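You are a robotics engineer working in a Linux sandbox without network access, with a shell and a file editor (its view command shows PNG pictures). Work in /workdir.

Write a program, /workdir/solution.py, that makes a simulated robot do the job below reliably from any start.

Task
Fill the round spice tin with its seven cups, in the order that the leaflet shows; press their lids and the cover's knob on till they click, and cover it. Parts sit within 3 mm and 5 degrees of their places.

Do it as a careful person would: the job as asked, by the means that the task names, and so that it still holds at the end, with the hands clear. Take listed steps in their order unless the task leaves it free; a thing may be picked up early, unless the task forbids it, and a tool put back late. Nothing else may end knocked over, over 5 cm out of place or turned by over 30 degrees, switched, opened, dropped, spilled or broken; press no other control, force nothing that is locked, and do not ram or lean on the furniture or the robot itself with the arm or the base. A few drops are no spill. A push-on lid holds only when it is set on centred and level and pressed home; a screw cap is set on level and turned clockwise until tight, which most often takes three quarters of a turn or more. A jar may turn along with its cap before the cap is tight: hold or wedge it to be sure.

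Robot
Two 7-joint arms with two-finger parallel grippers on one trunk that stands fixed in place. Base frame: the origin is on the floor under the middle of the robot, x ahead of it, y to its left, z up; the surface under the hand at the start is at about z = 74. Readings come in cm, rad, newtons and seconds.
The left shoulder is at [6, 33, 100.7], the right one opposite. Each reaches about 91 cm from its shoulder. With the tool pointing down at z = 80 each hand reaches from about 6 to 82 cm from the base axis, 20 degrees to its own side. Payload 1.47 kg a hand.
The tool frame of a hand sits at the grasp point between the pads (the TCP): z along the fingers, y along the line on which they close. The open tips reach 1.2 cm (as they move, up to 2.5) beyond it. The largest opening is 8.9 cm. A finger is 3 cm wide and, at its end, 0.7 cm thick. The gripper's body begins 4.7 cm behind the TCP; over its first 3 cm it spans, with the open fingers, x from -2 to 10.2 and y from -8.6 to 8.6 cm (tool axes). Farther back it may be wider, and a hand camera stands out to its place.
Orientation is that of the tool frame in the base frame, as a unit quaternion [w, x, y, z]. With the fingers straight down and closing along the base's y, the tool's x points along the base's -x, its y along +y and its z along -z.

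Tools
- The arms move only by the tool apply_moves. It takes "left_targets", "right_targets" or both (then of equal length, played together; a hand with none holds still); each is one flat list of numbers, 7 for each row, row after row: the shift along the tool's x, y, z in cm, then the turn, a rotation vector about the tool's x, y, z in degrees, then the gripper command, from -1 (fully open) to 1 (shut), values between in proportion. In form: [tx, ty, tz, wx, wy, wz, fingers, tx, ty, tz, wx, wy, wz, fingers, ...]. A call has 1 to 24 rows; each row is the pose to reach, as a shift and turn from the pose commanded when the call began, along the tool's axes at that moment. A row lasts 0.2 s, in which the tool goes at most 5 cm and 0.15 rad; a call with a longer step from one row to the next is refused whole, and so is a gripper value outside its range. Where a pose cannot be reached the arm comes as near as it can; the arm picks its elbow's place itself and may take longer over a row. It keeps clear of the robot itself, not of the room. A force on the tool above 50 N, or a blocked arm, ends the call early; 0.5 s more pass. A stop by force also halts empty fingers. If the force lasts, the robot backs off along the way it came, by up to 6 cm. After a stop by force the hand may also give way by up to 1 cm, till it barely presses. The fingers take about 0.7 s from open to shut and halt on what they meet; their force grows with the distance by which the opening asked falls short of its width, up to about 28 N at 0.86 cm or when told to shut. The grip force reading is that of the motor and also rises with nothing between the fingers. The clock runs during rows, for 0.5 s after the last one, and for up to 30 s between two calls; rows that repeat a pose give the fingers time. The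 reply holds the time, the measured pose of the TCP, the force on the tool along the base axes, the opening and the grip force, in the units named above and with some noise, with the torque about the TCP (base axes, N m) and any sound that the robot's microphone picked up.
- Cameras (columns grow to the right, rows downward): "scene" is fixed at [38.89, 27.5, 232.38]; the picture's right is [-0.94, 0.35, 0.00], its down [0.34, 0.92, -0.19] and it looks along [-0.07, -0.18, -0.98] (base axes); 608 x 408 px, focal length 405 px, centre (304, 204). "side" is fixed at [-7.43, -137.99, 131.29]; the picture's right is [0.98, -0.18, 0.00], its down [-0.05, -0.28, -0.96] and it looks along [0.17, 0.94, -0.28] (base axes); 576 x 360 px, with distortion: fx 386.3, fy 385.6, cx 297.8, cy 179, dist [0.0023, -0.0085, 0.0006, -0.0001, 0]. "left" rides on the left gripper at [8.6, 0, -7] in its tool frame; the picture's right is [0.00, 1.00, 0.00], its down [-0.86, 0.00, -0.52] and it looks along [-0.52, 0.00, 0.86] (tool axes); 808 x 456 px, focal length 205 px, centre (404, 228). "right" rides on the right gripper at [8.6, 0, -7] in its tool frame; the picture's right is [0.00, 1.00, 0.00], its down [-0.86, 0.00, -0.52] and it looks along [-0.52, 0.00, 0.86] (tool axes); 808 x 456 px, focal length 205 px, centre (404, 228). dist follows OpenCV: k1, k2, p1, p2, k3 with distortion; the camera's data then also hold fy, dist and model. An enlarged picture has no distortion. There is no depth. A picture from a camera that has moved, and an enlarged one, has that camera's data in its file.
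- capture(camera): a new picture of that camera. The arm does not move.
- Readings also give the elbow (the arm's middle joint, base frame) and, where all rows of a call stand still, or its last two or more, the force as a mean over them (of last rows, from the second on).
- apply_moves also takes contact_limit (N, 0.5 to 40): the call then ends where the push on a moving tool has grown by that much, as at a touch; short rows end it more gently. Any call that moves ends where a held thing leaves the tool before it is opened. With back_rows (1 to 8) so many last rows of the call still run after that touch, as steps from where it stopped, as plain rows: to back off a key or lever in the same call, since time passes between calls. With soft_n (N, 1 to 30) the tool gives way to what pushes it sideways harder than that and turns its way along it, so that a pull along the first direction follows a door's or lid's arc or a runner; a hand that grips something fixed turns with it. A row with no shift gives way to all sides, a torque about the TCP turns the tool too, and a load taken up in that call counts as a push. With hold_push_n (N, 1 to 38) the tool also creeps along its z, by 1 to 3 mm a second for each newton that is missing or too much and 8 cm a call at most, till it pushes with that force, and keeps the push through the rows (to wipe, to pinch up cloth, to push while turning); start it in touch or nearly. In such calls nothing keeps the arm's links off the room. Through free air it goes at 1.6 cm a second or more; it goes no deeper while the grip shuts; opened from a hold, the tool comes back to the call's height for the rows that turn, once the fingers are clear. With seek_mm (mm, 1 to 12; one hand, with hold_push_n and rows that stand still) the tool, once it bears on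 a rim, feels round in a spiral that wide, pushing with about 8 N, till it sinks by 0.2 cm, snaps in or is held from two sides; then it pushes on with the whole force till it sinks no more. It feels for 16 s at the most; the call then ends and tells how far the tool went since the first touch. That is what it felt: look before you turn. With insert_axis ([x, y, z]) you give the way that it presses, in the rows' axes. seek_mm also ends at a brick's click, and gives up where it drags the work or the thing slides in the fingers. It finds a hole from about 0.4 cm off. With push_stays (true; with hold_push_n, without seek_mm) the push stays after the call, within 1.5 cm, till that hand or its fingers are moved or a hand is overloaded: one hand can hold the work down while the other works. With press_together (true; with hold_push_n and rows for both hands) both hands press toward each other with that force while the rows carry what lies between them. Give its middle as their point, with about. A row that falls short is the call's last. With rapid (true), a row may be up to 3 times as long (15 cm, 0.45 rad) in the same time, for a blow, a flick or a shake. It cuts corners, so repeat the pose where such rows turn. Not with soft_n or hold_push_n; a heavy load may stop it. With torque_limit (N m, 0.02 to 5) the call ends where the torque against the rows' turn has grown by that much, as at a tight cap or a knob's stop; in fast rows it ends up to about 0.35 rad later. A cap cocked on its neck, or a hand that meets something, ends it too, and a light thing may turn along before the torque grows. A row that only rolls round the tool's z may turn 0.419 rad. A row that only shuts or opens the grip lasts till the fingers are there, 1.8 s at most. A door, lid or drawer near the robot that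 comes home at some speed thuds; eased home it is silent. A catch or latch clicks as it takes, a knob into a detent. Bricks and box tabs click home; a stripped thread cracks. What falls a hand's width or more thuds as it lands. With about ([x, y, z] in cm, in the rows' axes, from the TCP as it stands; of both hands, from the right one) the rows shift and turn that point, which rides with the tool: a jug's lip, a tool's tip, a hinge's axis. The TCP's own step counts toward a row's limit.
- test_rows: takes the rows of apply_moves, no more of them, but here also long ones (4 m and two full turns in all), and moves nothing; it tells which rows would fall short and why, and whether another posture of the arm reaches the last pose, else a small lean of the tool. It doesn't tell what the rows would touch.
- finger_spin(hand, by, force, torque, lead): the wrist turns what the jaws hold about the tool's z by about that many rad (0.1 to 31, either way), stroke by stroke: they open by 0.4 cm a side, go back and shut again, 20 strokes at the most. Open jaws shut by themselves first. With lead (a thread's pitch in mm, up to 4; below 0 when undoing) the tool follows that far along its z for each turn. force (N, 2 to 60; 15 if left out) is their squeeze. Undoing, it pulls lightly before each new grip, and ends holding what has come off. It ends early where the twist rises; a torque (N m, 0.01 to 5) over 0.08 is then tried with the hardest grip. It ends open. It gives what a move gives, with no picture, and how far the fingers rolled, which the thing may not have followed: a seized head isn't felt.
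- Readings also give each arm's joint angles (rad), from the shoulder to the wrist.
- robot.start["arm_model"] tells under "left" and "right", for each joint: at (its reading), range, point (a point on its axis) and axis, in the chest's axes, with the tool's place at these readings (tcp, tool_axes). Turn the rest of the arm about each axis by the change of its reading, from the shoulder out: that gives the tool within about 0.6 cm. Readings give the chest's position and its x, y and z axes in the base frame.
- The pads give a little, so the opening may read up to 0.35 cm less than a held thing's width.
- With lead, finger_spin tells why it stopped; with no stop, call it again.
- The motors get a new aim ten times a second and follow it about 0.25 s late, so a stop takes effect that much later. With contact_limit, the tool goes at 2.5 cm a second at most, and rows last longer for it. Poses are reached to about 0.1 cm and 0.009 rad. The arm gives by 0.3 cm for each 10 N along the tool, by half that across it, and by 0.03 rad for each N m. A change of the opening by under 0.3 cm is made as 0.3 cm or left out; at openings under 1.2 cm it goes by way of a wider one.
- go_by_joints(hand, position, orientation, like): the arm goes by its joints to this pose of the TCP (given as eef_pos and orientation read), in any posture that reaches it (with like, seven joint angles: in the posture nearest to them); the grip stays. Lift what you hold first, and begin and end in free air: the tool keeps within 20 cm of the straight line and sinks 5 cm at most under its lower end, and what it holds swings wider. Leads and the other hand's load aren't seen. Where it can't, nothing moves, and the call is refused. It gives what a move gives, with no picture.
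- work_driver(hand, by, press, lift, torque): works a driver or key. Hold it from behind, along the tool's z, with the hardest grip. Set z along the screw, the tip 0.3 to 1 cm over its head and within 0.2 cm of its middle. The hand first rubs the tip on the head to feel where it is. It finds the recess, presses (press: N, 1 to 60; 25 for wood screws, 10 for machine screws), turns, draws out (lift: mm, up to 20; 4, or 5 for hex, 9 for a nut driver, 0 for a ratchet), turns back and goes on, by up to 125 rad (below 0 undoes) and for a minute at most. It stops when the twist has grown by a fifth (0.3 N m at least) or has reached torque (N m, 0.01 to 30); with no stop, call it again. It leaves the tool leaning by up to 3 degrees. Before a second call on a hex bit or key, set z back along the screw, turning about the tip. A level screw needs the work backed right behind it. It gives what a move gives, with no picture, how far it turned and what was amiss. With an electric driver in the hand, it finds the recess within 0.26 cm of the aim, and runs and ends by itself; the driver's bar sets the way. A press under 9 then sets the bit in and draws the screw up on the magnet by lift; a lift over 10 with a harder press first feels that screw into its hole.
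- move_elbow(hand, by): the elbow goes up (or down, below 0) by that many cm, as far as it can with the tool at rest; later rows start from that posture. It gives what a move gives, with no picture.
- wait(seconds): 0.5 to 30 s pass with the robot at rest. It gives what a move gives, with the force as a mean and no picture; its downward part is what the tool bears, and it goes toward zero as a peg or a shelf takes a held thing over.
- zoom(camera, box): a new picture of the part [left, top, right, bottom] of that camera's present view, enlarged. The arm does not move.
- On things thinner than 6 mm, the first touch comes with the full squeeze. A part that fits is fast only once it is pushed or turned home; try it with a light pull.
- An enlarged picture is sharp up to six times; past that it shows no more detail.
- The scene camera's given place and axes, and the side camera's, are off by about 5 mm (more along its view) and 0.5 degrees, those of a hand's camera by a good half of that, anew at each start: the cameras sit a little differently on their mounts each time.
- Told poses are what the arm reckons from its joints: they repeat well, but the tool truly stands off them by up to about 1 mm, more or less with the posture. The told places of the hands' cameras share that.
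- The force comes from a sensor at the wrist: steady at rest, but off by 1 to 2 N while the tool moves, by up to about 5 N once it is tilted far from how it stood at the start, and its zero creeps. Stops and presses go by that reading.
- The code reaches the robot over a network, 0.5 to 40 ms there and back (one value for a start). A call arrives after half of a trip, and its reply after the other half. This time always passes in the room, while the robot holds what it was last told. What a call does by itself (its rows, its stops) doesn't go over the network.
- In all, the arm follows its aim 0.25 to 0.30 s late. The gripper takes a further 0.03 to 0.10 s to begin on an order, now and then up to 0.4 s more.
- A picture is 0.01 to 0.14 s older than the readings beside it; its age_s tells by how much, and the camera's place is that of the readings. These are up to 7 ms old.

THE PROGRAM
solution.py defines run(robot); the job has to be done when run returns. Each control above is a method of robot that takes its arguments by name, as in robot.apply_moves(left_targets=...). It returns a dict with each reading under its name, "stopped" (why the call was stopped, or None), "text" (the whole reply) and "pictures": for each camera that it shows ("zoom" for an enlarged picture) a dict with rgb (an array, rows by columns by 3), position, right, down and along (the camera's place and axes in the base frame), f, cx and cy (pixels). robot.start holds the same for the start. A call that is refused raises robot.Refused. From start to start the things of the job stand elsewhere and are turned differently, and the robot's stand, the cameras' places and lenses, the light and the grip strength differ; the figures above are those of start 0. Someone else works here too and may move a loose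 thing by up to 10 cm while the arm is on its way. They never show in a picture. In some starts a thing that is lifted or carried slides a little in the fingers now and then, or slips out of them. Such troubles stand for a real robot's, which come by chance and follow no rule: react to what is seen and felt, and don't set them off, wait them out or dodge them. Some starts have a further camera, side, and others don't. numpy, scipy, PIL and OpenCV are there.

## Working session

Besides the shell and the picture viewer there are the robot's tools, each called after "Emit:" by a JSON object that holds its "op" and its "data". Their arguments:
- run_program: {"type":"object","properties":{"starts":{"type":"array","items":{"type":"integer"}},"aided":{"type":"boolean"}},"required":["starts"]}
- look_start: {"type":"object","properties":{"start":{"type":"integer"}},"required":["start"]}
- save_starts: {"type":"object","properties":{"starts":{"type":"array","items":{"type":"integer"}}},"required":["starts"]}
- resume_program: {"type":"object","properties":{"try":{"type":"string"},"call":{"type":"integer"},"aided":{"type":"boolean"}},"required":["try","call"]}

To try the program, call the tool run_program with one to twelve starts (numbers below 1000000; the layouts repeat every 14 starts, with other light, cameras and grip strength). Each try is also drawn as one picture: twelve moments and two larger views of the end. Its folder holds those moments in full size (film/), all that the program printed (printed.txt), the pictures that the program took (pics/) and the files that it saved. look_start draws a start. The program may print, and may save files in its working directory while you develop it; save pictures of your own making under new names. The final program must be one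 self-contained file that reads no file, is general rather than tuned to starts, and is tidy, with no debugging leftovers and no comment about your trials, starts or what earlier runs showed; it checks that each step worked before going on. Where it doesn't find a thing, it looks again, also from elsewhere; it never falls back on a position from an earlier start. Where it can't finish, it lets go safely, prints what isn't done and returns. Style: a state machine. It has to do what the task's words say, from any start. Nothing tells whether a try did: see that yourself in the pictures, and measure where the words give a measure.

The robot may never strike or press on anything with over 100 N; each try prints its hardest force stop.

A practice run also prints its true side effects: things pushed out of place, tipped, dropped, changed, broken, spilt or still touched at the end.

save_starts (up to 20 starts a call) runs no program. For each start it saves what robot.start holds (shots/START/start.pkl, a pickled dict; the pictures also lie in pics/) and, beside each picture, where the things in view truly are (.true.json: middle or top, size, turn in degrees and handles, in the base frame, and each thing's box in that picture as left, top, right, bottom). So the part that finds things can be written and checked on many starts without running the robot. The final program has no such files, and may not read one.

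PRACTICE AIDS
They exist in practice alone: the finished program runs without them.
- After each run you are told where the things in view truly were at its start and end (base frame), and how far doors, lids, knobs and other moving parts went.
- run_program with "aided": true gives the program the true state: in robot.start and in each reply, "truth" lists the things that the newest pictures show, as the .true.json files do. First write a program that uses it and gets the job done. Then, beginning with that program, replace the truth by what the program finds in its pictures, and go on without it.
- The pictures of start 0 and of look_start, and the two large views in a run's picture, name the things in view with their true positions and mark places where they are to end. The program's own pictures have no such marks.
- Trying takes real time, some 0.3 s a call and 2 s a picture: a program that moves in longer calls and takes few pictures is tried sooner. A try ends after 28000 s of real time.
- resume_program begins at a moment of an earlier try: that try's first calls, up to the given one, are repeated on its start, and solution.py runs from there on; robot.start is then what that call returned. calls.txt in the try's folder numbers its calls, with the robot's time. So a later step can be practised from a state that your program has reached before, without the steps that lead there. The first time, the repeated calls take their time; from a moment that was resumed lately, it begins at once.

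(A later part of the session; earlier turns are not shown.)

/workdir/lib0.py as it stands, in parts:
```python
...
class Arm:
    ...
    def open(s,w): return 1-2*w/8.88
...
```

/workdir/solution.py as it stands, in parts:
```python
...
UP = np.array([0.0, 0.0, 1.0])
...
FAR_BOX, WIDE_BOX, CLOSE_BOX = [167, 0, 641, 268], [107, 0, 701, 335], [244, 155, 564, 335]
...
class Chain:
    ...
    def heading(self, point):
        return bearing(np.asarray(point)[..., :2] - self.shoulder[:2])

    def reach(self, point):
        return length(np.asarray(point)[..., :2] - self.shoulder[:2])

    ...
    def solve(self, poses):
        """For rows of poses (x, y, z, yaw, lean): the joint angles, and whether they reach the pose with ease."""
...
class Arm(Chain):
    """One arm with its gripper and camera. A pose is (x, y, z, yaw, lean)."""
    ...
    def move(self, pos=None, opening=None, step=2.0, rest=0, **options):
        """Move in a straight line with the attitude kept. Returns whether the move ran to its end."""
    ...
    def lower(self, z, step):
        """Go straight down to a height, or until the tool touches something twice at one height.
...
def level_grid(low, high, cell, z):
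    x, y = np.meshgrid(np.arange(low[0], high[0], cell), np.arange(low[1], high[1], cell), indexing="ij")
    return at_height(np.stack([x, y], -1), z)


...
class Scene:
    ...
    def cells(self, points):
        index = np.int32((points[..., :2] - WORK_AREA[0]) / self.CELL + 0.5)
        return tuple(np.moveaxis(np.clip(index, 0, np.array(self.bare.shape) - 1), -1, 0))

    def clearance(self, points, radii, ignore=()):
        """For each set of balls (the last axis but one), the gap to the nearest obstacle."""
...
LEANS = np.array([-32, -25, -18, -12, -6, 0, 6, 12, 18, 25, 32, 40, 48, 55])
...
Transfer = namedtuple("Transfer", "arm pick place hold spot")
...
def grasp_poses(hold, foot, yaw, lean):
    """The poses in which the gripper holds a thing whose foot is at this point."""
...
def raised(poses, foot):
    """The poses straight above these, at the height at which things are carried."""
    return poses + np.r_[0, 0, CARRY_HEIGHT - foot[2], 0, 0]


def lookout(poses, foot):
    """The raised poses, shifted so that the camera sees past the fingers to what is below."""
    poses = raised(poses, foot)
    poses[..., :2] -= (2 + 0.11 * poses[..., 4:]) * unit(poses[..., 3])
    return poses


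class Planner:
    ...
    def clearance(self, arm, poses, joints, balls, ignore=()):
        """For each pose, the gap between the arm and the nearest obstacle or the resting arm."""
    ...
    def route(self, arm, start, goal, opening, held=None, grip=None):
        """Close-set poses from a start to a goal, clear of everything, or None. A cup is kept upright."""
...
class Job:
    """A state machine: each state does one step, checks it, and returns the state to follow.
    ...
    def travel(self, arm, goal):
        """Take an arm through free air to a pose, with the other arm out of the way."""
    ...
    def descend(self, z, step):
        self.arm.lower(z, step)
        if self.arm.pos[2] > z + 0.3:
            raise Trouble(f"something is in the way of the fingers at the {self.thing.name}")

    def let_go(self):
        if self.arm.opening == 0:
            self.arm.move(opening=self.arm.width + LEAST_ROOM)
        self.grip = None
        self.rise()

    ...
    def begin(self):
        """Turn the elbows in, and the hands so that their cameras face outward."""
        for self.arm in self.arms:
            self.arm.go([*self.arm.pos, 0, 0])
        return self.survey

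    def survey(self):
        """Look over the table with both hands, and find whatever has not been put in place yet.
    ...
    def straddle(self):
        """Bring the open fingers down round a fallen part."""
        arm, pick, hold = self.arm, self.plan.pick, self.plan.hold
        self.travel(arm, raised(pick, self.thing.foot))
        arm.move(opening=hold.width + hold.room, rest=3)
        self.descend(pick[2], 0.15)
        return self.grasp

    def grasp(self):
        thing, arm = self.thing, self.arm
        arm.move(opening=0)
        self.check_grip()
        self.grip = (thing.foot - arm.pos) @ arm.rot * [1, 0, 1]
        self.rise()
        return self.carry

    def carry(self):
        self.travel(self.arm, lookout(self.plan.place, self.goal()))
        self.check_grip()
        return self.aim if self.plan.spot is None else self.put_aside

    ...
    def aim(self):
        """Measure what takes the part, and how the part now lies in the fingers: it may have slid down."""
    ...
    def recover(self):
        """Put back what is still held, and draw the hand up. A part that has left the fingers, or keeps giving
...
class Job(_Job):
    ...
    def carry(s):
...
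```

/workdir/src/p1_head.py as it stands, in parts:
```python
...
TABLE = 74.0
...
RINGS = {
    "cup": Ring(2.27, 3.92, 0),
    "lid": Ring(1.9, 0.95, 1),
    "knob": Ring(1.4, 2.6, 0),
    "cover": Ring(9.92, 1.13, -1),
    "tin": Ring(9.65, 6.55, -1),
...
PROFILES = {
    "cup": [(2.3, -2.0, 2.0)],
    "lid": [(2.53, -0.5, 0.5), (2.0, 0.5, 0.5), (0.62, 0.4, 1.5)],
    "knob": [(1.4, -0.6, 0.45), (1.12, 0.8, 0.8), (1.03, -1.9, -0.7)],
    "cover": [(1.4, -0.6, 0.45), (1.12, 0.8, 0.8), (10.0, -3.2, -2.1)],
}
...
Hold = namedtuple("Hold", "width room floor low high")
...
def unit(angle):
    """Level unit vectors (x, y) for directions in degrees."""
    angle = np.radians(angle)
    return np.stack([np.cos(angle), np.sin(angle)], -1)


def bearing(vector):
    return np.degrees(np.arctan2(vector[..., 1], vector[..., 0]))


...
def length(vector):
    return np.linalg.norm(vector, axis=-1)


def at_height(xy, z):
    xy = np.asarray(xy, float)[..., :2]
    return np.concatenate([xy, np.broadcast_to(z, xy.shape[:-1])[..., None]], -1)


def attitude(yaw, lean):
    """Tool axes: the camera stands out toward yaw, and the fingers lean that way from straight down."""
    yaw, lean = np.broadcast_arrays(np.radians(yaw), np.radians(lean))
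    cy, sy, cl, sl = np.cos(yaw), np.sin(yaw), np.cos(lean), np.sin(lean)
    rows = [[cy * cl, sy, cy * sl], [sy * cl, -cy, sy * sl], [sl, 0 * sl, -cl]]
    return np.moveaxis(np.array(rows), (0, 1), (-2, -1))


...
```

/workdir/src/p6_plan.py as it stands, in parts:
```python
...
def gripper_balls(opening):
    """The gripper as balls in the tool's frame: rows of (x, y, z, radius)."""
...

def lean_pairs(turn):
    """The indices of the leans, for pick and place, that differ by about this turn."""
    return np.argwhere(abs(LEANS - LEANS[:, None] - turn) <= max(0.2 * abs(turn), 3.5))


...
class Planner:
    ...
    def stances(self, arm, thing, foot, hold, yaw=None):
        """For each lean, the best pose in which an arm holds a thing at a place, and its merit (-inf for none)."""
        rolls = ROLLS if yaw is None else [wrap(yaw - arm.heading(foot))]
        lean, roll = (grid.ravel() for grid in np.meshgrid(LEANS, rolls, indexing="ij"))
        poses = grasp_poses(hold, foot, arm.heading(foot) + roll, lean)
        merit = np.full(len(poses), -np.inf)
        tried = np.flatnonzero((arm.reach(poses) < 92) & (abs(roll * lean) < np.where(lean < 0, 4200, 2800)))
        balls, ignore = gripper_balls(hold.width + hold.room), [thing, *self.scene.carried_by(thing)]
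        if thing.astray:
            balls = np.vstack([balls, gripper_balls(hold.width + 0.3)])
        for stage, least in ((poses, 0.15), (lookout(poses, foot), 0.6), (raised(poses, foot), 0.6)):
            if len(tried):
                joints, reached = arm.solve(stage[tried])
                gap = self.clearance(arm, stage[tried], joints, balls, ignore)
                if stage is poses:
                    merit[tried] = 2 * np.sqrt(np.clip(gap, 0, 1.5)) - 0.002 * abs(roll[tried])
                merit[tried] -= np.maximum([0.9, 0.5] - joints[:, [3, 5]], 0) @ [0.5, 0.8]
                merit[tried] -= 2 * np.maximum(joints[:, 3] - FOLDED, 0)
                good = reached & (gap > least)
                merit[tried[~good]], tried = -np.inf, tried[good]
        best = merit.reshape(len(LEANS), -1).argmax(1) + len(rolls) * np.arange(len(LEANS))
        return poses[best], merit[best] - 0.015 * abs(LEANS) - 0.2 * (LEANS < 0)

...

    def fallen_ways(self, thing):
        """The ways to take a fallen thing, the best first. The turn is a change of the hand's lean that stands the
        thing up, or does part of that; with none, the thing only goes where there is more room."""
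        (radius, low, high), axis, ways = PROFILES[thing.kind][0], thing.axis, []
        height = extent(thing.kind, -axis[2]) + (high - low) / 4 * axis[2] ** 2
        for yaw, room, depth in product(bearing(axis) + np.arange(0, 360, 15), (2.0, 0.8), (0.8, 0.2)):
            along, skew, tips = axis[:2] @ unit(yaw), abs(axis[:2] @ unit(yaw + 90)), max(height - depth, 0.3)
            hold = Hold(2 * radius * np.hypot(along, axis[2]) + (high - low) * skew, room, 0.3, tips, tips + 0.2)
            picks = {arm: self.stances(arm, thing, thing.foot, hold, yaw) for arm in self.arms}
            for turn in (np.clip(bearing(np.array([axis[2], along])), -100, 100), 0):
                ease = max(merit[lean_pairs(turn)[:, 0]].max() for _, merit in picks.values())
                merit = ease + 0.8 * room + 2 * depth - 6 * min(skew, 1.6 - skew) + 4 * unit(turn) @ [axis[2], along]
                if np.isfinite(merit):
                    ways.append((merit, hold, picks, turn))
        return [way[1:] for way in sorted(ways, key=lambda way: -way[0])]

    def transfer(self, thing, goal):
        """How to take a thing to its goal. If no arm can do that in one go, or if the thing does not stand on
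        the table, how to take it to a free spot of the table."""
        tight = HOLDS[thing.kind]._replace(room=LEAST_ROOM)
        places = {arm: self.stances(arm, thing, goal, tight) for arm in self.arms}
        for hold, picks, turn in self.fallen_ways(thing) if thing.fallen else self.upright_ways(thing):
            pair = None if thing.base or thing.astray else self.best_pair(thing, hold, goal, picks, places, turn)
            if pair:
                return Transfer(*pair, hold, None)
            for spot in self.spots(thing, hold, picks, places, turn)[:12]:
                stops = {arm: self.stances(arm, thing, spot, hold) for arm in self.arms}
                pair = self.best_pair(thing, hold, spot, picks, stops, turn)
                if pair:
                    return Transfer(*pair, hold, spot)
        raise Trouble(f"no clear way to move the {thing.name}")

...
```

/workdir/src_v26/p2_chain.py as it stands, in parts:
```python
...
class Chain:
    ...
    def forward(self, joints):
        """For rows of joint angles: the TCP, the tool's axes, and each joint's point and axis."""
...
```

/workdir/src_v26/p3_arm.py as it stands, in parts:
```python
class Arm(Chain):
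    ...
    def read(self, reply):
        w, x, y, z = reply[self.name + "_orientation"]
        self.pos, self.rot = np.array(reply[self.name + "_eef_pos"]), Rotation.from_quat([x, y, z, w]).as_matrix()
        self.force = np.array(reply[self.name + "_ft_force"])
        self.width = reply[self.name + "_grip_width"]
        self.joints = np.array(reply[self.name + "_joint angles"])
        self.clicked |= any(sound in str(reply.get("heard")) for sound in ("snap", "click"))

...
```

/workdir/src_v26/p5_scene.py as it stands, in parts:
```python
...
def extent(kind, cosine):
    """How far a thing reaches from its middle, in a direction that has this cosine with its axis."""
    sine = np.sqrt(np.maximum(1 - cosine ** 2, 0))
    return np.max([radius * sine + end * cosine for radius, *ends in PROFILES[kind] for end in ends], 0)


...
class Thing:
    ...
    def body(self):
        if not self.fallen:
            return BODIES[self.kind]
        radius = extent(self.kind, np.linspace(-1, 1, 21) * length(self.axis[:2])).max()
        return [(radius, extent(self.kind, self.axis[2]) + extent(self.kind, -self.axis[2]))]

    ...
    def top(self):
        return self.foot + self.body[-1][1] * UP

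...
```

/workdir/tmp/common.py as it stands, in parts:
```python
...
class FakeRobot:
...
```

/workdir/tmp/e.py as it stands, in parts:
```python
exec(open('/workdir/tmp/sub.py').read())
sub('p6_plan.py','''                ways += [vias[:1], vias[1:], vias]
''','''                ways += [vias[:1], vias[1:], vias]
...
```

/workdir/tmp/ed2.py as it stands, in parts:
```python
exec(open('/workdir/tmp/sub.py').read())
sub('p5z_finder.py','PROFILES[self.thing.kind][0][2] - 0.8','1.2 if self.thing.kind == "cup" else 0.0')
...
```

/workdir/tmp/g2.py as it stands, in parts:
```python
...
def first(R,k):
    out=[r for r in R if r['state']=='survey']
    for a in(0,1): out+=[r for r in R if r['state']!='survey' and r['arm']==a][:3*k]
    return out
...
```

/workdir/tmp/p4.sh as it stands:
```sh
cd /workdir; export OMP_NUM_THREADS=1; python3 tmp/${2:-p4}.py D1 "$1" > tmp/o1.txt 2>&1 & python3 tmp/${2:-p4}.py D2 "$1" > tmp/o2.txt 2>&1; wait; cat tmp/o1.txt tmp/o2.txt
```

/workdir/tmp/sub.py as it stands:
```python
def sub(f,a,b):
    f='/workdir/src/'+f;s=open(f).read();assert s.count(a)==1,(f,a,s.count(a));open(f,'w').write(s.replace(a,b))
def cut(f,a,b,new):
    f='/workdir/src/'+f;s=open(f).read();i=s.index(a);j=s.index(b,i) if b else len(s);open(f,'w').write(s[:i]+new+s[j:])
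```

```bash
cd /workdir && python3 - <<'EOF'
exec(open('/workdir/tmp/sub.py').read())
F='p6_plan.py'
sub(F,'''        if thing.astray:
            balls = np.vstack([balls, gripper_balls(hold.width + 0.3)])
''','')
sub(F,'''def lean_pairs(turn):''','''def fallen_holds(thing):
    """The holds on a fallen thing: each with the foot that it is reckoned from, the hand's yaw, and its merit.
    A lid that stands on its edge can also be pinched at the top."""
    (radius, low, high), axis = PROFILES[thing.kind][0], thing.axis
    height = extent(thing.kind, -axis[2]) + (high - low) / 4 * axis[2] ** 2
    for yaw, room, depth in product(bearing(axis) + np.arange(0, 360, 15), (2.0, 0.8), (0.8, 0.2)):
        skew, tips = abs(axis[:2] @ unit(yaw + 90)), max(height - depth, 0.3)
        hold = Hold(2 * radius * np.sqrt(abs(1 - skew ** 2)) + (high - low) * skew, room, 0.3, tips, tips + 0.2)
        yield hold, thing.foot, yaw, 0.8 * room + 2 * depth - 6 * min(skew, 1.6 - skew)
    if thing.kind == "lid" and abs(axis[2]) < 0.55:
        under_edge = thing.foot - at_height(radius * axis[2] * axis, 0.0)
        for yaw, depth in product(bearing(axis) + [-90, 90], (1.2, 0.6)):
            tips = thing.body[0][1] - depth
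            yield Hold(high - low, 1.2, 0.3, tips, tips), under_edge, yaw, depth - 2


def righting_turn(thing, yaw):
    """The change of lean with which a hand at this yaw stands a fallen thing up, or does part of that.
    A lid that stands on its knob would only fall back on it, so that is first tipped onto its rim."""
    most = 29 if thing.kind == "lid" and thing.axis[2] < -0.95 else 100
    return np.clip(np.degrees(np.arctan2(thing.axis[:2] @ unit(yaw), thing.axis[2])), -most, most)


def lean_pairs(turn):''')
cut(F,'    def fallen_ways(self, thing):','    def transfer(','''    def fallen_ways(self, thing):
        """The ways to take a fallen thing, the best first. With no turn, it only goes where there is more room.
        The tin's wall must not come between the fingers."""
        tin, wall, ways = self.scene.tin, RINGS["tin"], []
        for hold, foot, yaw, merit in fallen_holds(thing):
            fingers = foot[:2] + np.outer([-0.5, 0.5], unit(yaw + 90)) * (hold.width + hold.room)
            if np.prod(length(fingers - tin.xy) - wall.radius) < 0 and foot[2] + hold.low < TABLE + wall.height:
                continue
            picks = {arm: self.stances(arm, thing, foot, hold, yaw) for arm in self.arms}
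            for turn in (righting_turn(thing, yaw), 0):
                ease = max(merits[lean_pairs(turn)[:, 0]].max() for _, merits in picks.values())
                if np.isfinite(ease):
                    uprightness = -thing.axis @ attitude(yaw, -turn)[:, 2]
                    ways.append((merit + ease + 4 * uprightness + 2 * (turn != 0), hold, picks, turn))
        return [way[1:] for way in sorted(ways, key=lambda way: -way[0])]

''')
EOF
sh tmp/p4.sh "" r6
```

```text
042_start8 lid t150 z75.7 r37.8 out -29: r yaw -45 lean -25>55 w 5.1+0.8 tips -0.6 8s
043_start11 lid t28 z80.1 r7.5 out 180: l yaw -180 lean 40>12 w 5.1+2.0 tips -0.6 3s
043_start11 lid t153 z75.6 r21.0 out -142: r yaw 0 lean -32>48 w 5.1+2.0 tips -0.6 8s
043_start11 knob t56 z79.0 r3.3 out 113: l yaw -0 lean 0>48 w 2.8+2.0 tips -0.1 6s
043_start9 lid t24 z78.6 r5.2 out -136: l yaw 165 lean 6>-18 w 5.1+2.0 tips +0.0 5s
043_start9 lid t141 z79.2 r7.2 out -178: NONE 2s
043_start9 lid t177 z75.7 r19.7 out -81: r yaw -180 lean 25>0 w 5.1+2.0 tips -0.7 8s
045_start0_6 knob t81 z75.5 r29.2 out 8: r yaw 0 lean -18>48 w 2.8+2.0 tips -0.8 8s
045_start12_6 lid t89 z78.8 r7.3 out 21: l yaw 90 lean 0>0 w 1.0+1.2 tips +1.9 4s
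045_start6_4 knob t178 z74.8 r25.3 out 168: l yaw -165 lean 48>-32 w 2.8+2.0 tips -0.5 5s
045_start7_3 lid t147 z80.3 r7.7 out -4: r yaw 0 lean 40>40 w 5.1+2.0 tips -0.6 3s
042_start3 knob t77 z75.5 r19.8 out -124: l yaw 0 lean -32>40 w 2.8+2.0 tips -0.8 4s
043_start1 lid t178 z75.6 r22.3 out -100: r yaw 135 lean 25>0 w 5.1+2.0 tips -0.6 6s
043_start1 lid t100 z78.7 r8.4 out -175: NONE 1s
043_start1 knob t55 z79.4 r3.8 out 110: r yaw 0 lean -6>48 w 2.8+0.8 tips -0.1 6s
043_start5 lid t118 z78.9 r7.8 out 175: l yaw 90 lean -32>48 w 1.0+1.2 tips +1.3 3s
043_start5 lid t178 z75.6 r32.1 out -114: r yaw -180 lean 25>0 w 5.1+2.0 tips -0.6 6s
043_start5 knob t10 z79.1 r3.6 out -77: l yaw 0 lean 0>12 w 2.8+2.0 tips -0.5 6s
045_start0_5 knob t173 z74.6 r23.2 out -178: NONE 3s
045_start12_5 lid t40 z78.1 r6.9 out 63: NONE 2s
045_start12_7 lid t177 z75.7 r37.7 out 119: l yaw 0 lean 0>25 w 5.1+2.0 tips -0.7 9s
045_start12_7 lid t89 z78.8 r7.9 out 20: NONE 2s
045_start6_5 knob t75 z75.5 r33.0 out -134: r yaw 0 lean -25>48 w 2.8+2.0 tips -0.7 8s
045_start7_4 lid t152 z75.7 r10.9 out -114: NONE 2s
```

```bash
cd /workdir && cat > tmp/flip.py <<'EOF'


np.set_printoptions(precision=2,suppress=True,linewidth=200)
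def run(robot):
    global LEANS
    job=Job(robot);job.begin();job.survey();sc=job.scene;pl=job.planner
    lids=[t for t in job.things if t.kind=='lid']
    t=job.thing=max(lids,key=lambda l:min(sc.clearance(l.foot[None,None]+.5*UP,np.zeros(1),[l])[0],8)-.05*length(l.xy-[50,0]))
    tilt,brg,rng=0,0,np.random.default_rng(1)
    Q={180:[(0,30),(-32,70),(0,27),(-40,70),(0,34),(-32,61),(0,24),(-32,78),(0,30),(0,38)],153:[(-32,48),(-32,55),(-32,63),(-32,70)]*3,0:[(-25,55)]*20,90:[(-32,48)]*9}
    for n in range(24):
        key=min(Q,key=lambda k:abs(k-tilt))
        if not Q[key]: break
        a,b=Q[key].pop(0);LEANS=np.array([a,b]);t.axis=np.r_[np.sin(np.radians(tilt))*unit(brg),np.cos(np.radians(tilt))]
        tips=max(extent('lid',-t.axis[2])+.25*t.axis[2]**2-.8,.3);hold=Hold(5.06,2.0,.3,tips,tips+.2);best=None
        h2=hold if b<45 else hold._replace(low=1.9+(b>72)*.5,high=2.0+(b>72)*.5)
        for arm in job.arms:
            P,M=pl.stances(arm,t,t.foot,hold,brg if key in(153,90) else None)
            if not np.isfinite(M[0]): continue
            S=level_grid([40,-30],[66,30],2.5,TABLE).reshape(-1,3);room=np.minimum(sc.bare[sc.cells(S)]-2,sc.clearance(S[:,None]+.5*UP,np.zeros(1),[t]))
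            for s in S[np.argsort(-(np.minimum(room,8)-.1*abs(arm.reach(S)-55)))[:25]]:
                P2,M2=pl.stances(arm,t,s,h2)
                if np.isfinite(M2).all():
                    if b<45: P2[1]=grasp_poses(hold,s,P2[0][3],b)[0]
                    best=arm,P[0],P2[1],s;break
            if best: break
        if not best: print('no plan',key,a,b);continue
        arm,pick,place,spot=best;job.arm=arm;job.plan=Transfer(arm,pick,place,hold,spot)
        try:
            job.straddle();job.grasp();w=arm.width;job.carry()
            arm.move(at_height(place,arm.aim[2]));job.descend(place[2]+2.5,.3);arm.lower(place[2]-(1.5 if b<72 else .3),.1);f,z=arm.force[2],arm.pos[2]-place[2]
            t.foot=spot;job.let_go()
        except (Trouble,robot.Refused) as e:
            print('trouble',key,a,b,e);job.recover();w=f=z=0
        job.travel(arm,np.r_[t.xy,96,arm.heading(t.xy),0])
        T=[x for x in robot.zoom(camera=arm.name,box=WIDE_BOX)['truth'] if 'lid' in x['name']]
        x=min(T,key=lambda x:length(np.array(x['centre'][:2])-t.xy))
        print(tilt,(a,b),arm.name,'w',w,'f',f,'dz',round(z,2),'->',x['tilt'],x['centre'],spot[:2],round(place[3]))
        tilt,brg=x['tilt'],place[3];t.foot=np.r_[x['centre'][:2],TABLE]
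EOF
cat src/p*.py tmp/flip.py > solution.py
```

```text
(no output)
```

Emit:
{"op": "run_program", "data": {"starts": [12,6], "aided": true}}

```text
start 12: the program crashed; ended at 116 s after 66 calls; force stops 0; side effects: none; picture: runs/046_start12/film.png
truly, at the start (base frame, cm): turmeric cup middle [47.8, -14.3, 76.0], turned 96.0 degrees; chilli powder cup middle [73.3, -5.0, 76.0], turned 95.0 degrees; urad dal cup middle [50.3, -22.8, 76.0], turned 100.0 degrees; mustard seed cup middle [46.4, -2.6, 76.0], turned 116.0 degrees; masoor dal cup middle [61.8, -21.1, 76.0], turned -92.0 degrees; cardamom cup middle [79.2, -19.8, 76.0], turned -131.0 degrees; cumin cup middle [60.1, -5.5, 76.0], turned -34.0 degrees; big steel cover middle [69.8, 34.3, 75.2], turned 95.0 degrees; window cup lid middle [44.4, 32.3, 75.0], turned 111.0 degrees; window cup lid middle [41.5, 41.0, 75.0], turned 160.0 degrees; window cup lid middle [51.2, 42.6, 75.0], turned 143.0 degrees; window cup lid middle [66.2, -13.0, 75.0], turned 99.0 degrees; window cup lid middle [71.6, -23.6, 75.0], turned 100.0 degrees; window cup lid middle [80.6, -6.7, 75.0], turned -172.0 degrees; window cup lid middle [91.2, -19.0, 75.0], turned -74.0 degrees; black cover knob middle [44.5, -24.8, 75.4], turned 63.0 degrees
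truly, at the end (base frame, cm): turmeric cup middle [47.8, -14.3, 76.0], turned 96.0 degrees; chilli powder cup middle [73.3, -5.0, 76.0], turned 95.0 degrees; urad dal cup middle [50.3, -22.8, 76.0], turned 100.0 degrees; mustard seed cup middle [46.4, -2.6, 76.0], turned 116.0 degrees; masoor dal cup middle [61.8, -21.1, 76.0], turned -92.0 degrees; cardamom cup middle [79.2, -19.8, 76.0], turned -131.0 degrees; cumin cup middle [60.1, -5.5, 76.0], turned -34.0 degrees; big steel cover middle [69.8, 34.3, 75.2], turned 95.0 degrees; window cup lid middle [44.4, 32.3, 75.0], turned 111.0 degrees; window cup lid middle [41.5, 41.0, 75.0], turned 160.0 degrees; window cup lid middle [51.2, 42.6, 75.0], turned 143.0 degrees; window cup lid middle [66.3, -13.0, 75.0], turned 96.0 degrees; window cup lid middle [71.6, -23.6, 75.0], turned 100.0 degrees; window cup lid middle [80.6, -6.7, 75.0], turned -172.0 degrees; window cup lid middle [91.2, -19.0, 75.0], turned -74.0 degrees; black cover knob middle [44.5, -24.8, 75.4], turned 63.0 degrees
trouble 0 -25 55 it found no way there; nothing moved
Traceback (most recent call last):
  File "solution.py", line 1552, in run
    job.travel(arm,np.r_[t.xy,96,arm.heading(t.xy),0])
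    ~~~~~~~~~~^^^^^^^^^^^^^^^^^^^^^^^^^^^^^^^^^^^^^^^^
  File "solution.py", line 1235, in travel
    raise Trouble(f"no clear way for the {arm.name} arm")
<run_path>.Trouble: no clear way for the left arm

start 6: the program ran to its end; ended at 914 s after 402 calls; force stops 0; side effects: none; picture: runs/046_start6/film.png
truly, at the start (base frame, cm): turmeric cup middle [71.7, 18.3, 76.0], turned 96.0 degrees; chilli powder cup middle [64.2, 7.9, 76.0], turned -77.0 degrees; urad dal cup middle [59.7, 0.1, 76.0], turned 97.0 degrees; mustard seed cup middle [53.9, 16.1, 76.0], turned 108.0 degrees; masoor dal cup middle [42.4, 4.5, 76.0], turned -171.0 degrees; cardamom cup middle [63.1, 15.2, 76.0], turned 88.0 degrees; cumin cup middle [57.4, 6.8, 76.0], turned 107.0 degrees; big steel cover middle [65.7, 57.1, 75.2], turned 101.0 degrees; window cup lid middle [38.1, 60.0, 75.0], turned -152.0 degrees; window cup lid middle [44.6, 29.9, 75.0], turned 38.0 degrees; window cup lid middle [44.3, 44.0, 75.0], turned -8.0 degrees; window cup lid middle [73.9, 10.0, 75.0], turned 111.0 degrees; window cup lid middle [69.0, -1.6, 75.0], turned 81.0 degrees; window cup lid middle [80.5, 18.2, 75.0], turned 107.0 degrees; window cup lid middle [38.5, 15.3, 75.0], turned 158.0 degrees; black cover knob middle [87.5, 7.7, 75.4], turned -98.0 degrees
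truly, at the end (base frame, cm): turmeric cup middle [71.7, 18.3, 76.0], turned 96.0 degrees; chilli powder cup middle [64.2, 7.9, 76.0], turned -77.0 degrees; urad dal cup middle [59.7, 0.1, 76.0], turned 97.0 degrees; mustard seed cup middle [53.9, 16.1, 76.0], turned 108.0 degrees; masoor dal cup middle [42.4, 4.5, 76.0], turned -171.0 degrees; cardamom cup middle [63.1, 15.2, 76.0], turned 88.0 degrees; cumin cup middle [57.4, 6.8, 76.0], turned 107.0 degrees; big steel cover middle [65.7, 57.1, 75.2], turned 101.0 degrees; window cup lid middle [38.1, 60.0, 75.0], turned -152.0 degrees; window cup lid middle [44.6, 29.9, 75.0], turned 38.0 degrees; window cup lid middle [44.3, 44.0, 75.0], turned -8.0 degrees; window cup lid middle [73.9, 10.0, 75.0], turned 111.0 degrees; window cup lid middle [69.0, -1.6, 75.0], turned 81.0 degrees; window cup lid middle [80.5, 18.2, 75.0], turned 107.0 degrees; window cup lid middle [47.9, 20.2, 75.0], turned 161.0 degrees; black cover knob middle [87.5, 7.7, 75.4], turned -98.0 degrees
trouble 0 -25 55 no clear way for the left arm
0 (-25, 55) left w 0 f 0 dz 0 -> 0 [38.5, 15.3, 75.0] [ 40. -10.] -31
trouble 0 -25 55 no clear way for the left arm
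0 (-25, 55) left w 0 f 0 dz 0 -> 0 [38.4, 15.3, 75.0] [ 40. -10.] -31
trouble 0 -25 55 no clear way for the left arm
0 (-25, 55) left w 0 f 0 dz 0 -> 0 [38.4, 15.3, 75.0] [ 40. -10.] -31
trouble 0 -25 55 no clear way for the left arm
0 (-25, 55) left w 0 f 0 dz 0 -> 0 [38.4, 15.3, 75.0] [ 40. -10.] -31
trouble 0 -25 55 no clear way for the left arm
0 (-25, 55) left w 0 f 0 dz 0 -> 0 [38.4, 15.3, 75.0] [ 40. -10.] -31
trouble 0 -25 55 no clear way for the left arm
0 (-25, 55) left w 0 f 0 dz 0 -> 0 [38.4, 15.3, 75.0] [ 40. -10.] -31
trouble 0 -25 55 no clear way for the left arm
0 (-25, 55) left w 0 f 0 dz 0 -> 0 [38.3, 15.3, 75.0] [ 40. -10.] -31
trouble 0 -25 55 the fingers do not hold the lid
0 (-25, 55) left w 0 f 0 dz 0 -> 0 [47.3, 19.6, 75.0] [ 40. -10.] -31
trouble 0 -25 55 no clear way for the left arm
0 (-25, 55) left w 0 f 0 dz 0 -> 0 [47.3, 19.7, 75.0] [ 40. -10.] -31
trouble 0 -25 55 no clear way for the left arm
0 (-25, 55) left w 0 f 0 dz 0 -> 0 [47.4, 19.7, 75.0] [ 40. -10.] -31
trouble 0 -25 55 no clear way for the left arm
0 (-25, 55) left w 0 f 0 dz 0 -> 0 [47.4, 19.8, 75.0] [ 40. -10.] -31
trouble 0 -25 55 no clear way for the left arm
0 (-25, 55) left w 0 f 0 dz 0 -> 0 [47.4, 19.9, 75.0] [ 40. -10.] -31
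trouble 0 -25 55 no clear way for the left arm
0 (-25, 55) left w 0 f 0 dz 0 -> 0 [47.4, 19.9, 75.0] [ 40. -10.] -31
trouble 0 -25 55 no clear way for the left arm
0 (-25, 55) left w 0 f 0 dz 0 -> 0 [47.5, 19.9, 75.0] [ 40. -10.] -31
trouble 0 -25 55 no clear way for the left arm
0 (-25, 55) left w 0 f 0 dz 0 -> 0 [47.5, 19.9, 75.0] [ 40. -10.] -31
trouble 0 -25 55 no clear way for the left arm
0 (-25, 55) left w 0 f 0 dz 0 -> 0 [47.5, 20.0, 75.0] [ 40. -10.] -31
trouble 0 -25 55 no clear way for the left arm
0 (-25, 55) left w 0 f 0 dz 0 -> 0 [47.6, 20.0, 75.0] [ 40. -10.] -31
trouble 0 -25 55 no clear way for the left arm
0 (-25, 55) left w 0 f 0 dz 0 -> 0 [47.7, 20.1, 75.0] [ 40. -10.] -31
trouble 0 -25 55 no clear way for the left arm
0 (-25, 55) left w 0 f 0 dz 0 -> 0 [47.8, 20.2, 75.0] [ 40. -10.] -31
trouble 0 -25 55 no clear way for the left arm
0 (-25, 55) left w 0 f 0 dz 0 -> 0 [47.9, 20.2, 75.0] [ 40. -10.] -31
```

```bash
cd /workdir && python3 - <<'EOF'
s=open('tmp/flip.py').read()
s=s.replace("""                    best=arm,P[0],P2[1],s;break""","""                    if pl.route(arm,raised(P[0],t.foot),lookout(P2[1],s),5.06,t,(t.foot-P[0][:3])@attitude(*P[0][3:])) is None or pl.route(arm,raised(P2[1],s),np.r_[s[:2],96,arm.heading(s),0],5.7) is None or any(length(s-z)<4 for z in BAD): continue
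                    best=arm,P[0],P2[1],s;break""")
s=s.replace("tilt,brg,rng=0,0,np.random.default_rng(1)","""tilt,brg,BAD=0,0,[]
    _go=Arm.go
    def go(arm,pose):
        try: _go(arm,pose)
        except robot.Refused as e:
            print('refused',arm.name,arm.pose,arm.joints,'to',np.array(pose),arm.solve(pose)[0][0],e);raise
    Arm.go=go""")
s=s.replace("job.recover();w=f=z=0","job.recover();w=f=z=0;BAD.append(spot)")
s=s.replace("job.travel(arm,np.r_[t.xy,96,arm.heading(t.xy),0])","""try: job.travel(arm,np.r_[t.xy,96,arm.heading(t.xy),0])
        except Trouble: job.travel(arm,np.r_[50,10*arm.side,100,0,10])""")
s=s.replace("[:25]]","[:60]]")
open('tmp/flip.py','w').write(s)
EOF
cat src/p*.py tmp/flip.py > solution.py; grep -B3 -m2 '!! it found' runs/045_start2/log.txt | cut -c1-200
```

```text
131 190.9 go_by l [42.04, 14.82, 88.34] f [0.1, 0.2, -0.2] tq [0.0, 0.04, -0.01] w 4.55 q [-0.46 -0.46  0.97  2.68  0.99  0.52 -0.96]   
132 192.6 go_by l [41.73, 14.69, 88.36] f [0.4, -0.2, -0.4] tq [0.04, 0.07, -0.01] w 4.55 q [-0.47 -0.53  0.95  2.78  1.75  0.6  -1.79]   
133 194.0 go_by l [41.42, 14.65, 88.31] f [0.3, -0.1, -0.2] tq [0.07, 0.06, -0.02] w 4.55 q [-0.72 -0.51  0.96  2.88  2.03  1.04 -2.33]   
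!! it found no way there; nothing moved
--
200 295.7 go_by l [43.24, 15.14, 88.26] f [-0.1, 0.0, -0.2] tq [0.03, 0.05, 0.01] w 4.55 q [-0.52 -0.45  1.04  2.67  1.    0.47 -0.89]   
201 297.5 go_by l [44.0, 15.23, 88.35] f [0.0, 0.2, 0.0] tq [0.02, 0.06, -0.02] w 4.55 q [-0.58 -0.51  1.09  2.72  1.86  0.49 -1.74]   
202 298.9 go_by l [44.73, 15.43, 88.33] f [0.0, 0.1, -0.1] tq [0.06, 0.06, 0.0] w 4.55 q [-0.76 -0.5   1.1   2.83  2.32  0.88 -2.33]   
!! it found no way there; nothing moved
```

Emit:
{"op": "run_program", "data": {"starts": [12], "aided": true}}

```text
start 12: the program ran to its end; ended at 655 s after 269 calls; force stops 0; side effects: none; picture: runs/047_start12/film.png
truly, at the start (base frame, cm): turmeric cup middle [47.8, -14.3, 76.0], turned 96.0 degrees; chilli powder cup middle [73.3, -5.0, 76.0], turned 95.0 degrees; urad dal cup middle [50.3, -22.8, 76.0], turned 100.0 degrees; mustard seed cup middle [46.4, -2.6, 76.0], turned 116.0 degrees; masoor dal cup middle [61.8, -21.1, 76.0], turned -92.0 degrees; cardamom cup middle [79.2, -19.8, 76.0], turned -131.0 degrees; cumin cup middle [60.1, -5.5, 76.0], turned -34.0 degrees; big steel cover middle [69.8, 34.3, 75.2], turned 95.0 degrees; window cup lid middle [44.4, 32.3, 75.0], turned 111.0 degrees; window cup lid middle [41.5, 41.0, 75.0], turned 160.0 degrees; window cup lid middle [51.2, 42.6, 75.0], turned 143.0 degrees; window cup lid middle [66.2, -13.0, 75.0], turned 99.0 degrees; window cup lid middle [71.6, -23.6, 75.0], turned 100.0 degrees; window cup lid middle [80.6, -6.7, 75.0], turned -172.0 degrees; window cup lid middle [91.2, -19.0, 75.0], turned -74.0 degrees; black cover knob middle [44.5, -24.8, 75.4], turned 63.0 degrees
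truly, at the end (base frame, cm): turmeric cup middle [47.8, -14.3, 76.0], turned 96.0 degrees; chilli powder cup middle [73.3, -5.0, 76.0], turned 95.0 degrees; urad dal cup middle [50.3, -22.8, 76.0], turned 100.0 degrees; mustard seed cup middle [46.4, -2.6, 76.0], turned 116.0 degrees; masoor dal cup middle [61.8, -21.1, 76.0], turned -92.0 degrees; cardamom cup middle [79.2, -19.8, 76.0], turned -131.0 degrees; cumin cup middle [60.1, -5.5, 76.0], turned -34.0 degrees; big steel cover middle [69.8, 34.3, 75.2], turned 95.0 degrees; window cup lid middle [44.4, 32.3, 75.0], turned 111.0 degrees; window cup lid middle [41.5, 41.0, 75.0], turned 160.0 degrees; window cup lid middle [51.2, 42.6, 75.0], turned 143.0 degrees; window cup lid middle [40.1, -9.9, 75.1], turned -116.0 degrees; window cup lid middle [71.6, -23.6, 75.0], turned 100.0 degrees; window cup lid middle [80.6, -6.7, 75.0], turned -172.0 degrees; window cup lid middle [91.2, -19.0, 75.0], turned -74.0 degrees; black cover knob middle [44.5, -24.8, 75.4], turned 63.0 degrees
refused left [ 44.6   24.2   86.67 -58.5   46.11] [-1.18 -0.43  1.1   2.7   1.57  1.04 -2.26] to [ 40.55  27.04  86.69 -45.39  55.  ] [-1.   -0.59  0.85  2.96  1.82  1.13 -2.33] it found no way there; nothing moved
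trouble 0 -25 55 it found no way there; nothing moved
0 (-25, 55) left w 0 f 0 dz 0 -> 0 [66.2, -13.0, 75.0] [47.5 20. ] -45
refused left [ 42.72  14.69  86.66 -77.17  42.69] [-1.07 -0.39  1.23  2.61  1.46  1.04 -2.22] to [ 37.59  18.59  86.69 -60.22  55.  ] [-0.73 -0.6   0.84  2.97  1.81  1.14 -2.33] it found no way there; nothing moved
trouble 0 -25 55 it found no way there; nothing moved
0 (-25, 55) left w 0 f 0 dz 0 -> 0 [66.2, -13.0, 75.0] [42.5 10. ] -60
refused left [ 45.41  18.02  86.65 -74.56  40.19] [-1.26 -0.37  1.34  2.54  1.38  1.03 -2.2 ] to [ 39.02  22.88  86.69 -52.78  55.  ] [-0.86 -0.6   0.83  2.98  1.81  1.14 -2.33] it found no way there; nothing moved
trouble 0 -25 55 it found no way there; nothing moved
0 (-25, 55) left w 0 f 0 dz 0 -> 0 [66.3, -13.0, 75.0] [45. 15.] -53
0 (-25, 55) left w 5.15 f 0.7 dz -0.21 -> 180 [40.8, -8.7, 75.0] [ 40.  -12.5] -102
180 (0, 30) left w 5.12 f 0.3 dz -0.1 -> 180 [52.9, 24.9, 75.0] [52.5 25. ] -10
no plan 180 -32 70
180 (0, 27) left w 5.06 f 0.2 dz 0.11 -> 152 [52.4, 25.1, 75.1] [52.5 25. ] -10
152 (-32, 48) left w 5.06 f 0.7 dz 0.93 -> 180 [55.7, 28.3, 75.0] [52.5 25. ] 46
no plan 180 -40 70
180 (0, 34) left w 5.09 f 0.6 dz 0.22 -> 180 [53.1, 24.9, 75.0] [52.5 25. ] -10
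no plan 180 -32 61
trouble 180 0 24 the fingers do not hold the lid
180 (0, 24) left w 0 f 0 dz 0 -> 180 [47.2, 17.0, 75.0] [52.5 25. ] -10
no plan 180 -32 78
180 (0, 30) left w 5.15 f 0.3 dz 0.14 -> 152 [40.1, -9.9, 75.1] [ 40. -10.] -52
no plan 153 -32 55
no plan 153 -32 63
no plan 153 -32 70
no plan 153 -32 48
no plan 153 -32 55
no plan 153 -32 63
no plan 153 -32 70
no plan 153 -32 48
no plan 153 -32 55
no plan 153 -32 63
```

```bash
cd /workdir && cat runs/03[3-7]*/log.txt runs/044*/log.txt runs/045_start{0,6,7,12}/log.txt | grep -o 'q \[[^]]*\]' | tr -d 'q[]' | awk '{b=int($4*20)/20; if($4>2.55) c[b]++} END{for(k in c) print k,c[k]}' | sort -n; python3 - <<'EOF'
exec(open('/workdir/tmp/common.py').read())
rb=FakeRobot(0);A=[Arm(rb,'left'),Arm(rb,'right')];pl=Planner(A)
print(A[0].limits.T)
for x,z in [(48,100),(55,100),(60,100),(55,106),(60,106),(65,100)]:
    print(x,z)
    for lean in (60,75,90,105,120):
        s=''
        for a in A:
            p=np.array([x,0,z,-90*a.side,lean]);q,ok=a.solve(p);b=p+[0,9*a.side,0,0,0];r=pl.route(a,a.rest_pose,b,4)
            s+=f' {q[0]} {ok[0]} {a.solve(b)[1][0]} {None if r is None else (len(r),round(a.solve(r)[0][:,3].max(),2),round((r[:,1]*a.side).min(),1))}' if a.side>0 or lean==90 else ''
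            if a.side>0: P=a.forward(q)[2][0];s+=f' el {P[3].round()} wr {P[5].round()}'
        print('  ',lean,s)
EOF
```

```text
2.55 115
2.6 124
2.65 99
2.7 73
2.75 12
2.8 9
2.85 2
2.9 1
[[-2.93 -1.9  -2.93  0.07 -2.93 -1.54 -2.93]
 [ 2.93  1.94  2.93  3.04  2.93  2.99  2.93]]
48 100
   60  [-0.29  0.02  0.66  2.2   1.31  0.98 -2.04] False True (22, np.float64(2.6), np.float64(9.0)) el [ 11.  31. 130.] wr [ 41.  20. 115.]
   75  [ 0.74  0.1  -0.48  2.25  1.59  1.23 -2.3 ] False False None el [ 13.  30. 129.] wr [ 42.  23. 111.]
   90  [ 1.27  0.44 -1.15  2.29  1.95  1.77 -2.41] False False None el [ 15.  21. 126.] wr [ 43.  25. 106.] [ 1.27  0.44 -1.15  2.29  1.95  1.77 -2.41] False False None
   105  [ 0.99  0.53 -0.85  2.29  2.11  2.02 -2.52] False False None el [ 19.  20. 124.] wr [ 44.  25. 100.]
   120  [ 0.8   0.66 -0.61  2.24  2.25  2.26 -2.58] False False None el [ 23.  20. 121.] wr [44. 25. 93.]
55 100
   60  [-1.86 -0.46  1.98  1.94  1.55  1.4  -2.06] True True (26, np.float64(2.46), np.float64(9.0)) el [ 15.  20. 126.] wr [ 48.  20. 115.]
   75  [-2.02 -0.49  2.1   2.    1.77  1.57 -2.22] True False None el [ 17.  21. 125.] wr [ 49.  23. 111.]
   90  [ 0.93  0.55 -0.86  2.03  1.95  1.77 -2.34] False False None el [ 20.  21. 124.] wr [ 50.  25. 105.] [ 0.93  0.55 -0.86  2.03  1.95  1.77 -2.34] False False None
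   105  [ 0.76  0.65 -0.68  2.03  2.12  1.98 -2.43] False False None el [ 23.  21. 122.] wr [50. 25. 99.]
   120  [ 0.65  0.78 -0.53  1.98  2.29  2.2  -2.47] False False None el [ 26.  21. 118.] wr [50. 24. 93.]
60 100
   60  [-2.16 -0.53  2.23  1.73  1.53  1.41 -2.01] True True (24, np.float64(2.5), np.float64(9.0)) el [ 19.  21. 124.] wr [ 53.  20. 115.]
   75  [-2.27 -0.57  2.31  1.8   1.76  1.56 -2.17] True True (29, np.float64(2.46), np.float64(9.0)) el [ 21.  21. 123.] wr [ 54.  23. 111.]
   90  [-2.4  -0.64  2.43  1.83  1.96  1.75 -2.28] True True (31, np.float64(2.49), np.float64(9.0)) el [ 24.  22. 122.] wr [ 54.  25. 105.] [-2.4  -0.64  2.43  1.83  1.96  1.75 -2.28] True True (31, np.float64(2.49), np.float64(9.0))
   105  [-2.51 -0.74  2.55  1.82  2.14  1.95 -2.35] True False None el [ 26.  22. 119.] wr [55. 25. 99.]
   120  [ 0.56  0.87 -0.47  1.77  2.33  2.14 -2.38] False False None el [ 29.  21. 116.] wr [55. 24. 92.]
55 106
   60  [-1.75 -0.43  1.82  1.87  1.5   1.45 -1.94] True False None el [ 13.  21. 127.] wr [ 48.  20. 121.]
   75  [ 1.26  0.43 -1.2   1.96  1.73  1.57 -2.1 ] False False None el [ 15.  21. 127.] wr [ 48.  23. 116.]
   90  [ 1.08  0.47 -1.04  2.02  1.94  1.75 -2.22] False False None el [ 17.  21. 126.] wr [ 49.  25. 111.] [ 1.08  0.47 -1.04  2.02  1.94  1.75 -2.22] False False None
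   105  [ 0.89  0.54 -0.83  2.05  2.13  1.95 -2.31] False False None el [ 20.  21. 124.] wr [ 49.  25. 105.]
   120  [ 0.75  0.65 -0.63  2.03  2.32  2.15 -2.36] False False None el [ 23.  21. 122.] wr [50. 24. 98.]
60 106
   60  [-2.1  -0.49  2.13  1.67  1.49  1.46 -1.9 ] True True (24, np.float64(2.45), np.float64(9.0)) el [ 18.  21. 125.] wr [ 53.  20. 120.]
   75  [-2.19 -0.51  2.2   1.76  1.73  1.58 -2.05] True True (29, np.float64(2.44), np.float64(9.0)) el [ 19.  22. 125.] wr [ 53.  23. 116.]
   90  [-2.31 -0.56  2.32  1.82  1.95  1.74 -2.17] True False None el [ 21.  22. 124.] wr [ 54.  25. 110.] [-2.31 -0.56  2.32  1.82  1.95  1.74 -2.17] True False None
   105  [-2.43 -0.64  2.46  1.84  2.15  1.91 -2.25] True False None el [ 24.  22. 122.] wr [ 54.  25. 104.]
   120  [ 0.63  0.75 -0.55  1.82  2.35  2.1  -2.29] False False None el [ 26.  22. 119.] wr [54. 24. 98.]
65 100
   60  [-2.39 -0.64  2.42  1.5   1.51  1.42 -1.95] True True (25, np.float64(2.48), np.float64(9.0)) el [ 24.  21. 122.] wr [ 58.  20. 115.]
   75  [-2.47 -0.68  2.47  1.57  1.75  1.55 -2.1 ] True True (31, np.float64(2.44), np.float64(9.0)) el [ 25.  22. 121.] wr [ 58.  23. 110.]
   90  [-2.56 -0.76  2.54  1.6   1.96  1.72 -2.2 ] True True (32, np.float64(2.46), np.float64(9.0)) el [ 27.  23. 119.] wr [ 59.  25. 104.] [-2.56 -0.75  2.54  1.6   1.96  1.72 -2.21] True True (32, np.float64(2.46), np.float64(9.0))
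   105  [-2.62 -0.86  2.63  1.59  2.16  1.9  -2.27] True True (33, np.float64(2.49), np.float64(9.0)) el [ 29.  23. 116.] wr [59. 25. 98.]
   120  [-2.66 -0.99  2.71  1.54  2.36  2.07 -2.29] True True (36, np.float64(2.52), np.float64(9.0)) el [ 31.  23. 113.] wr [59. 24. 92.]
```

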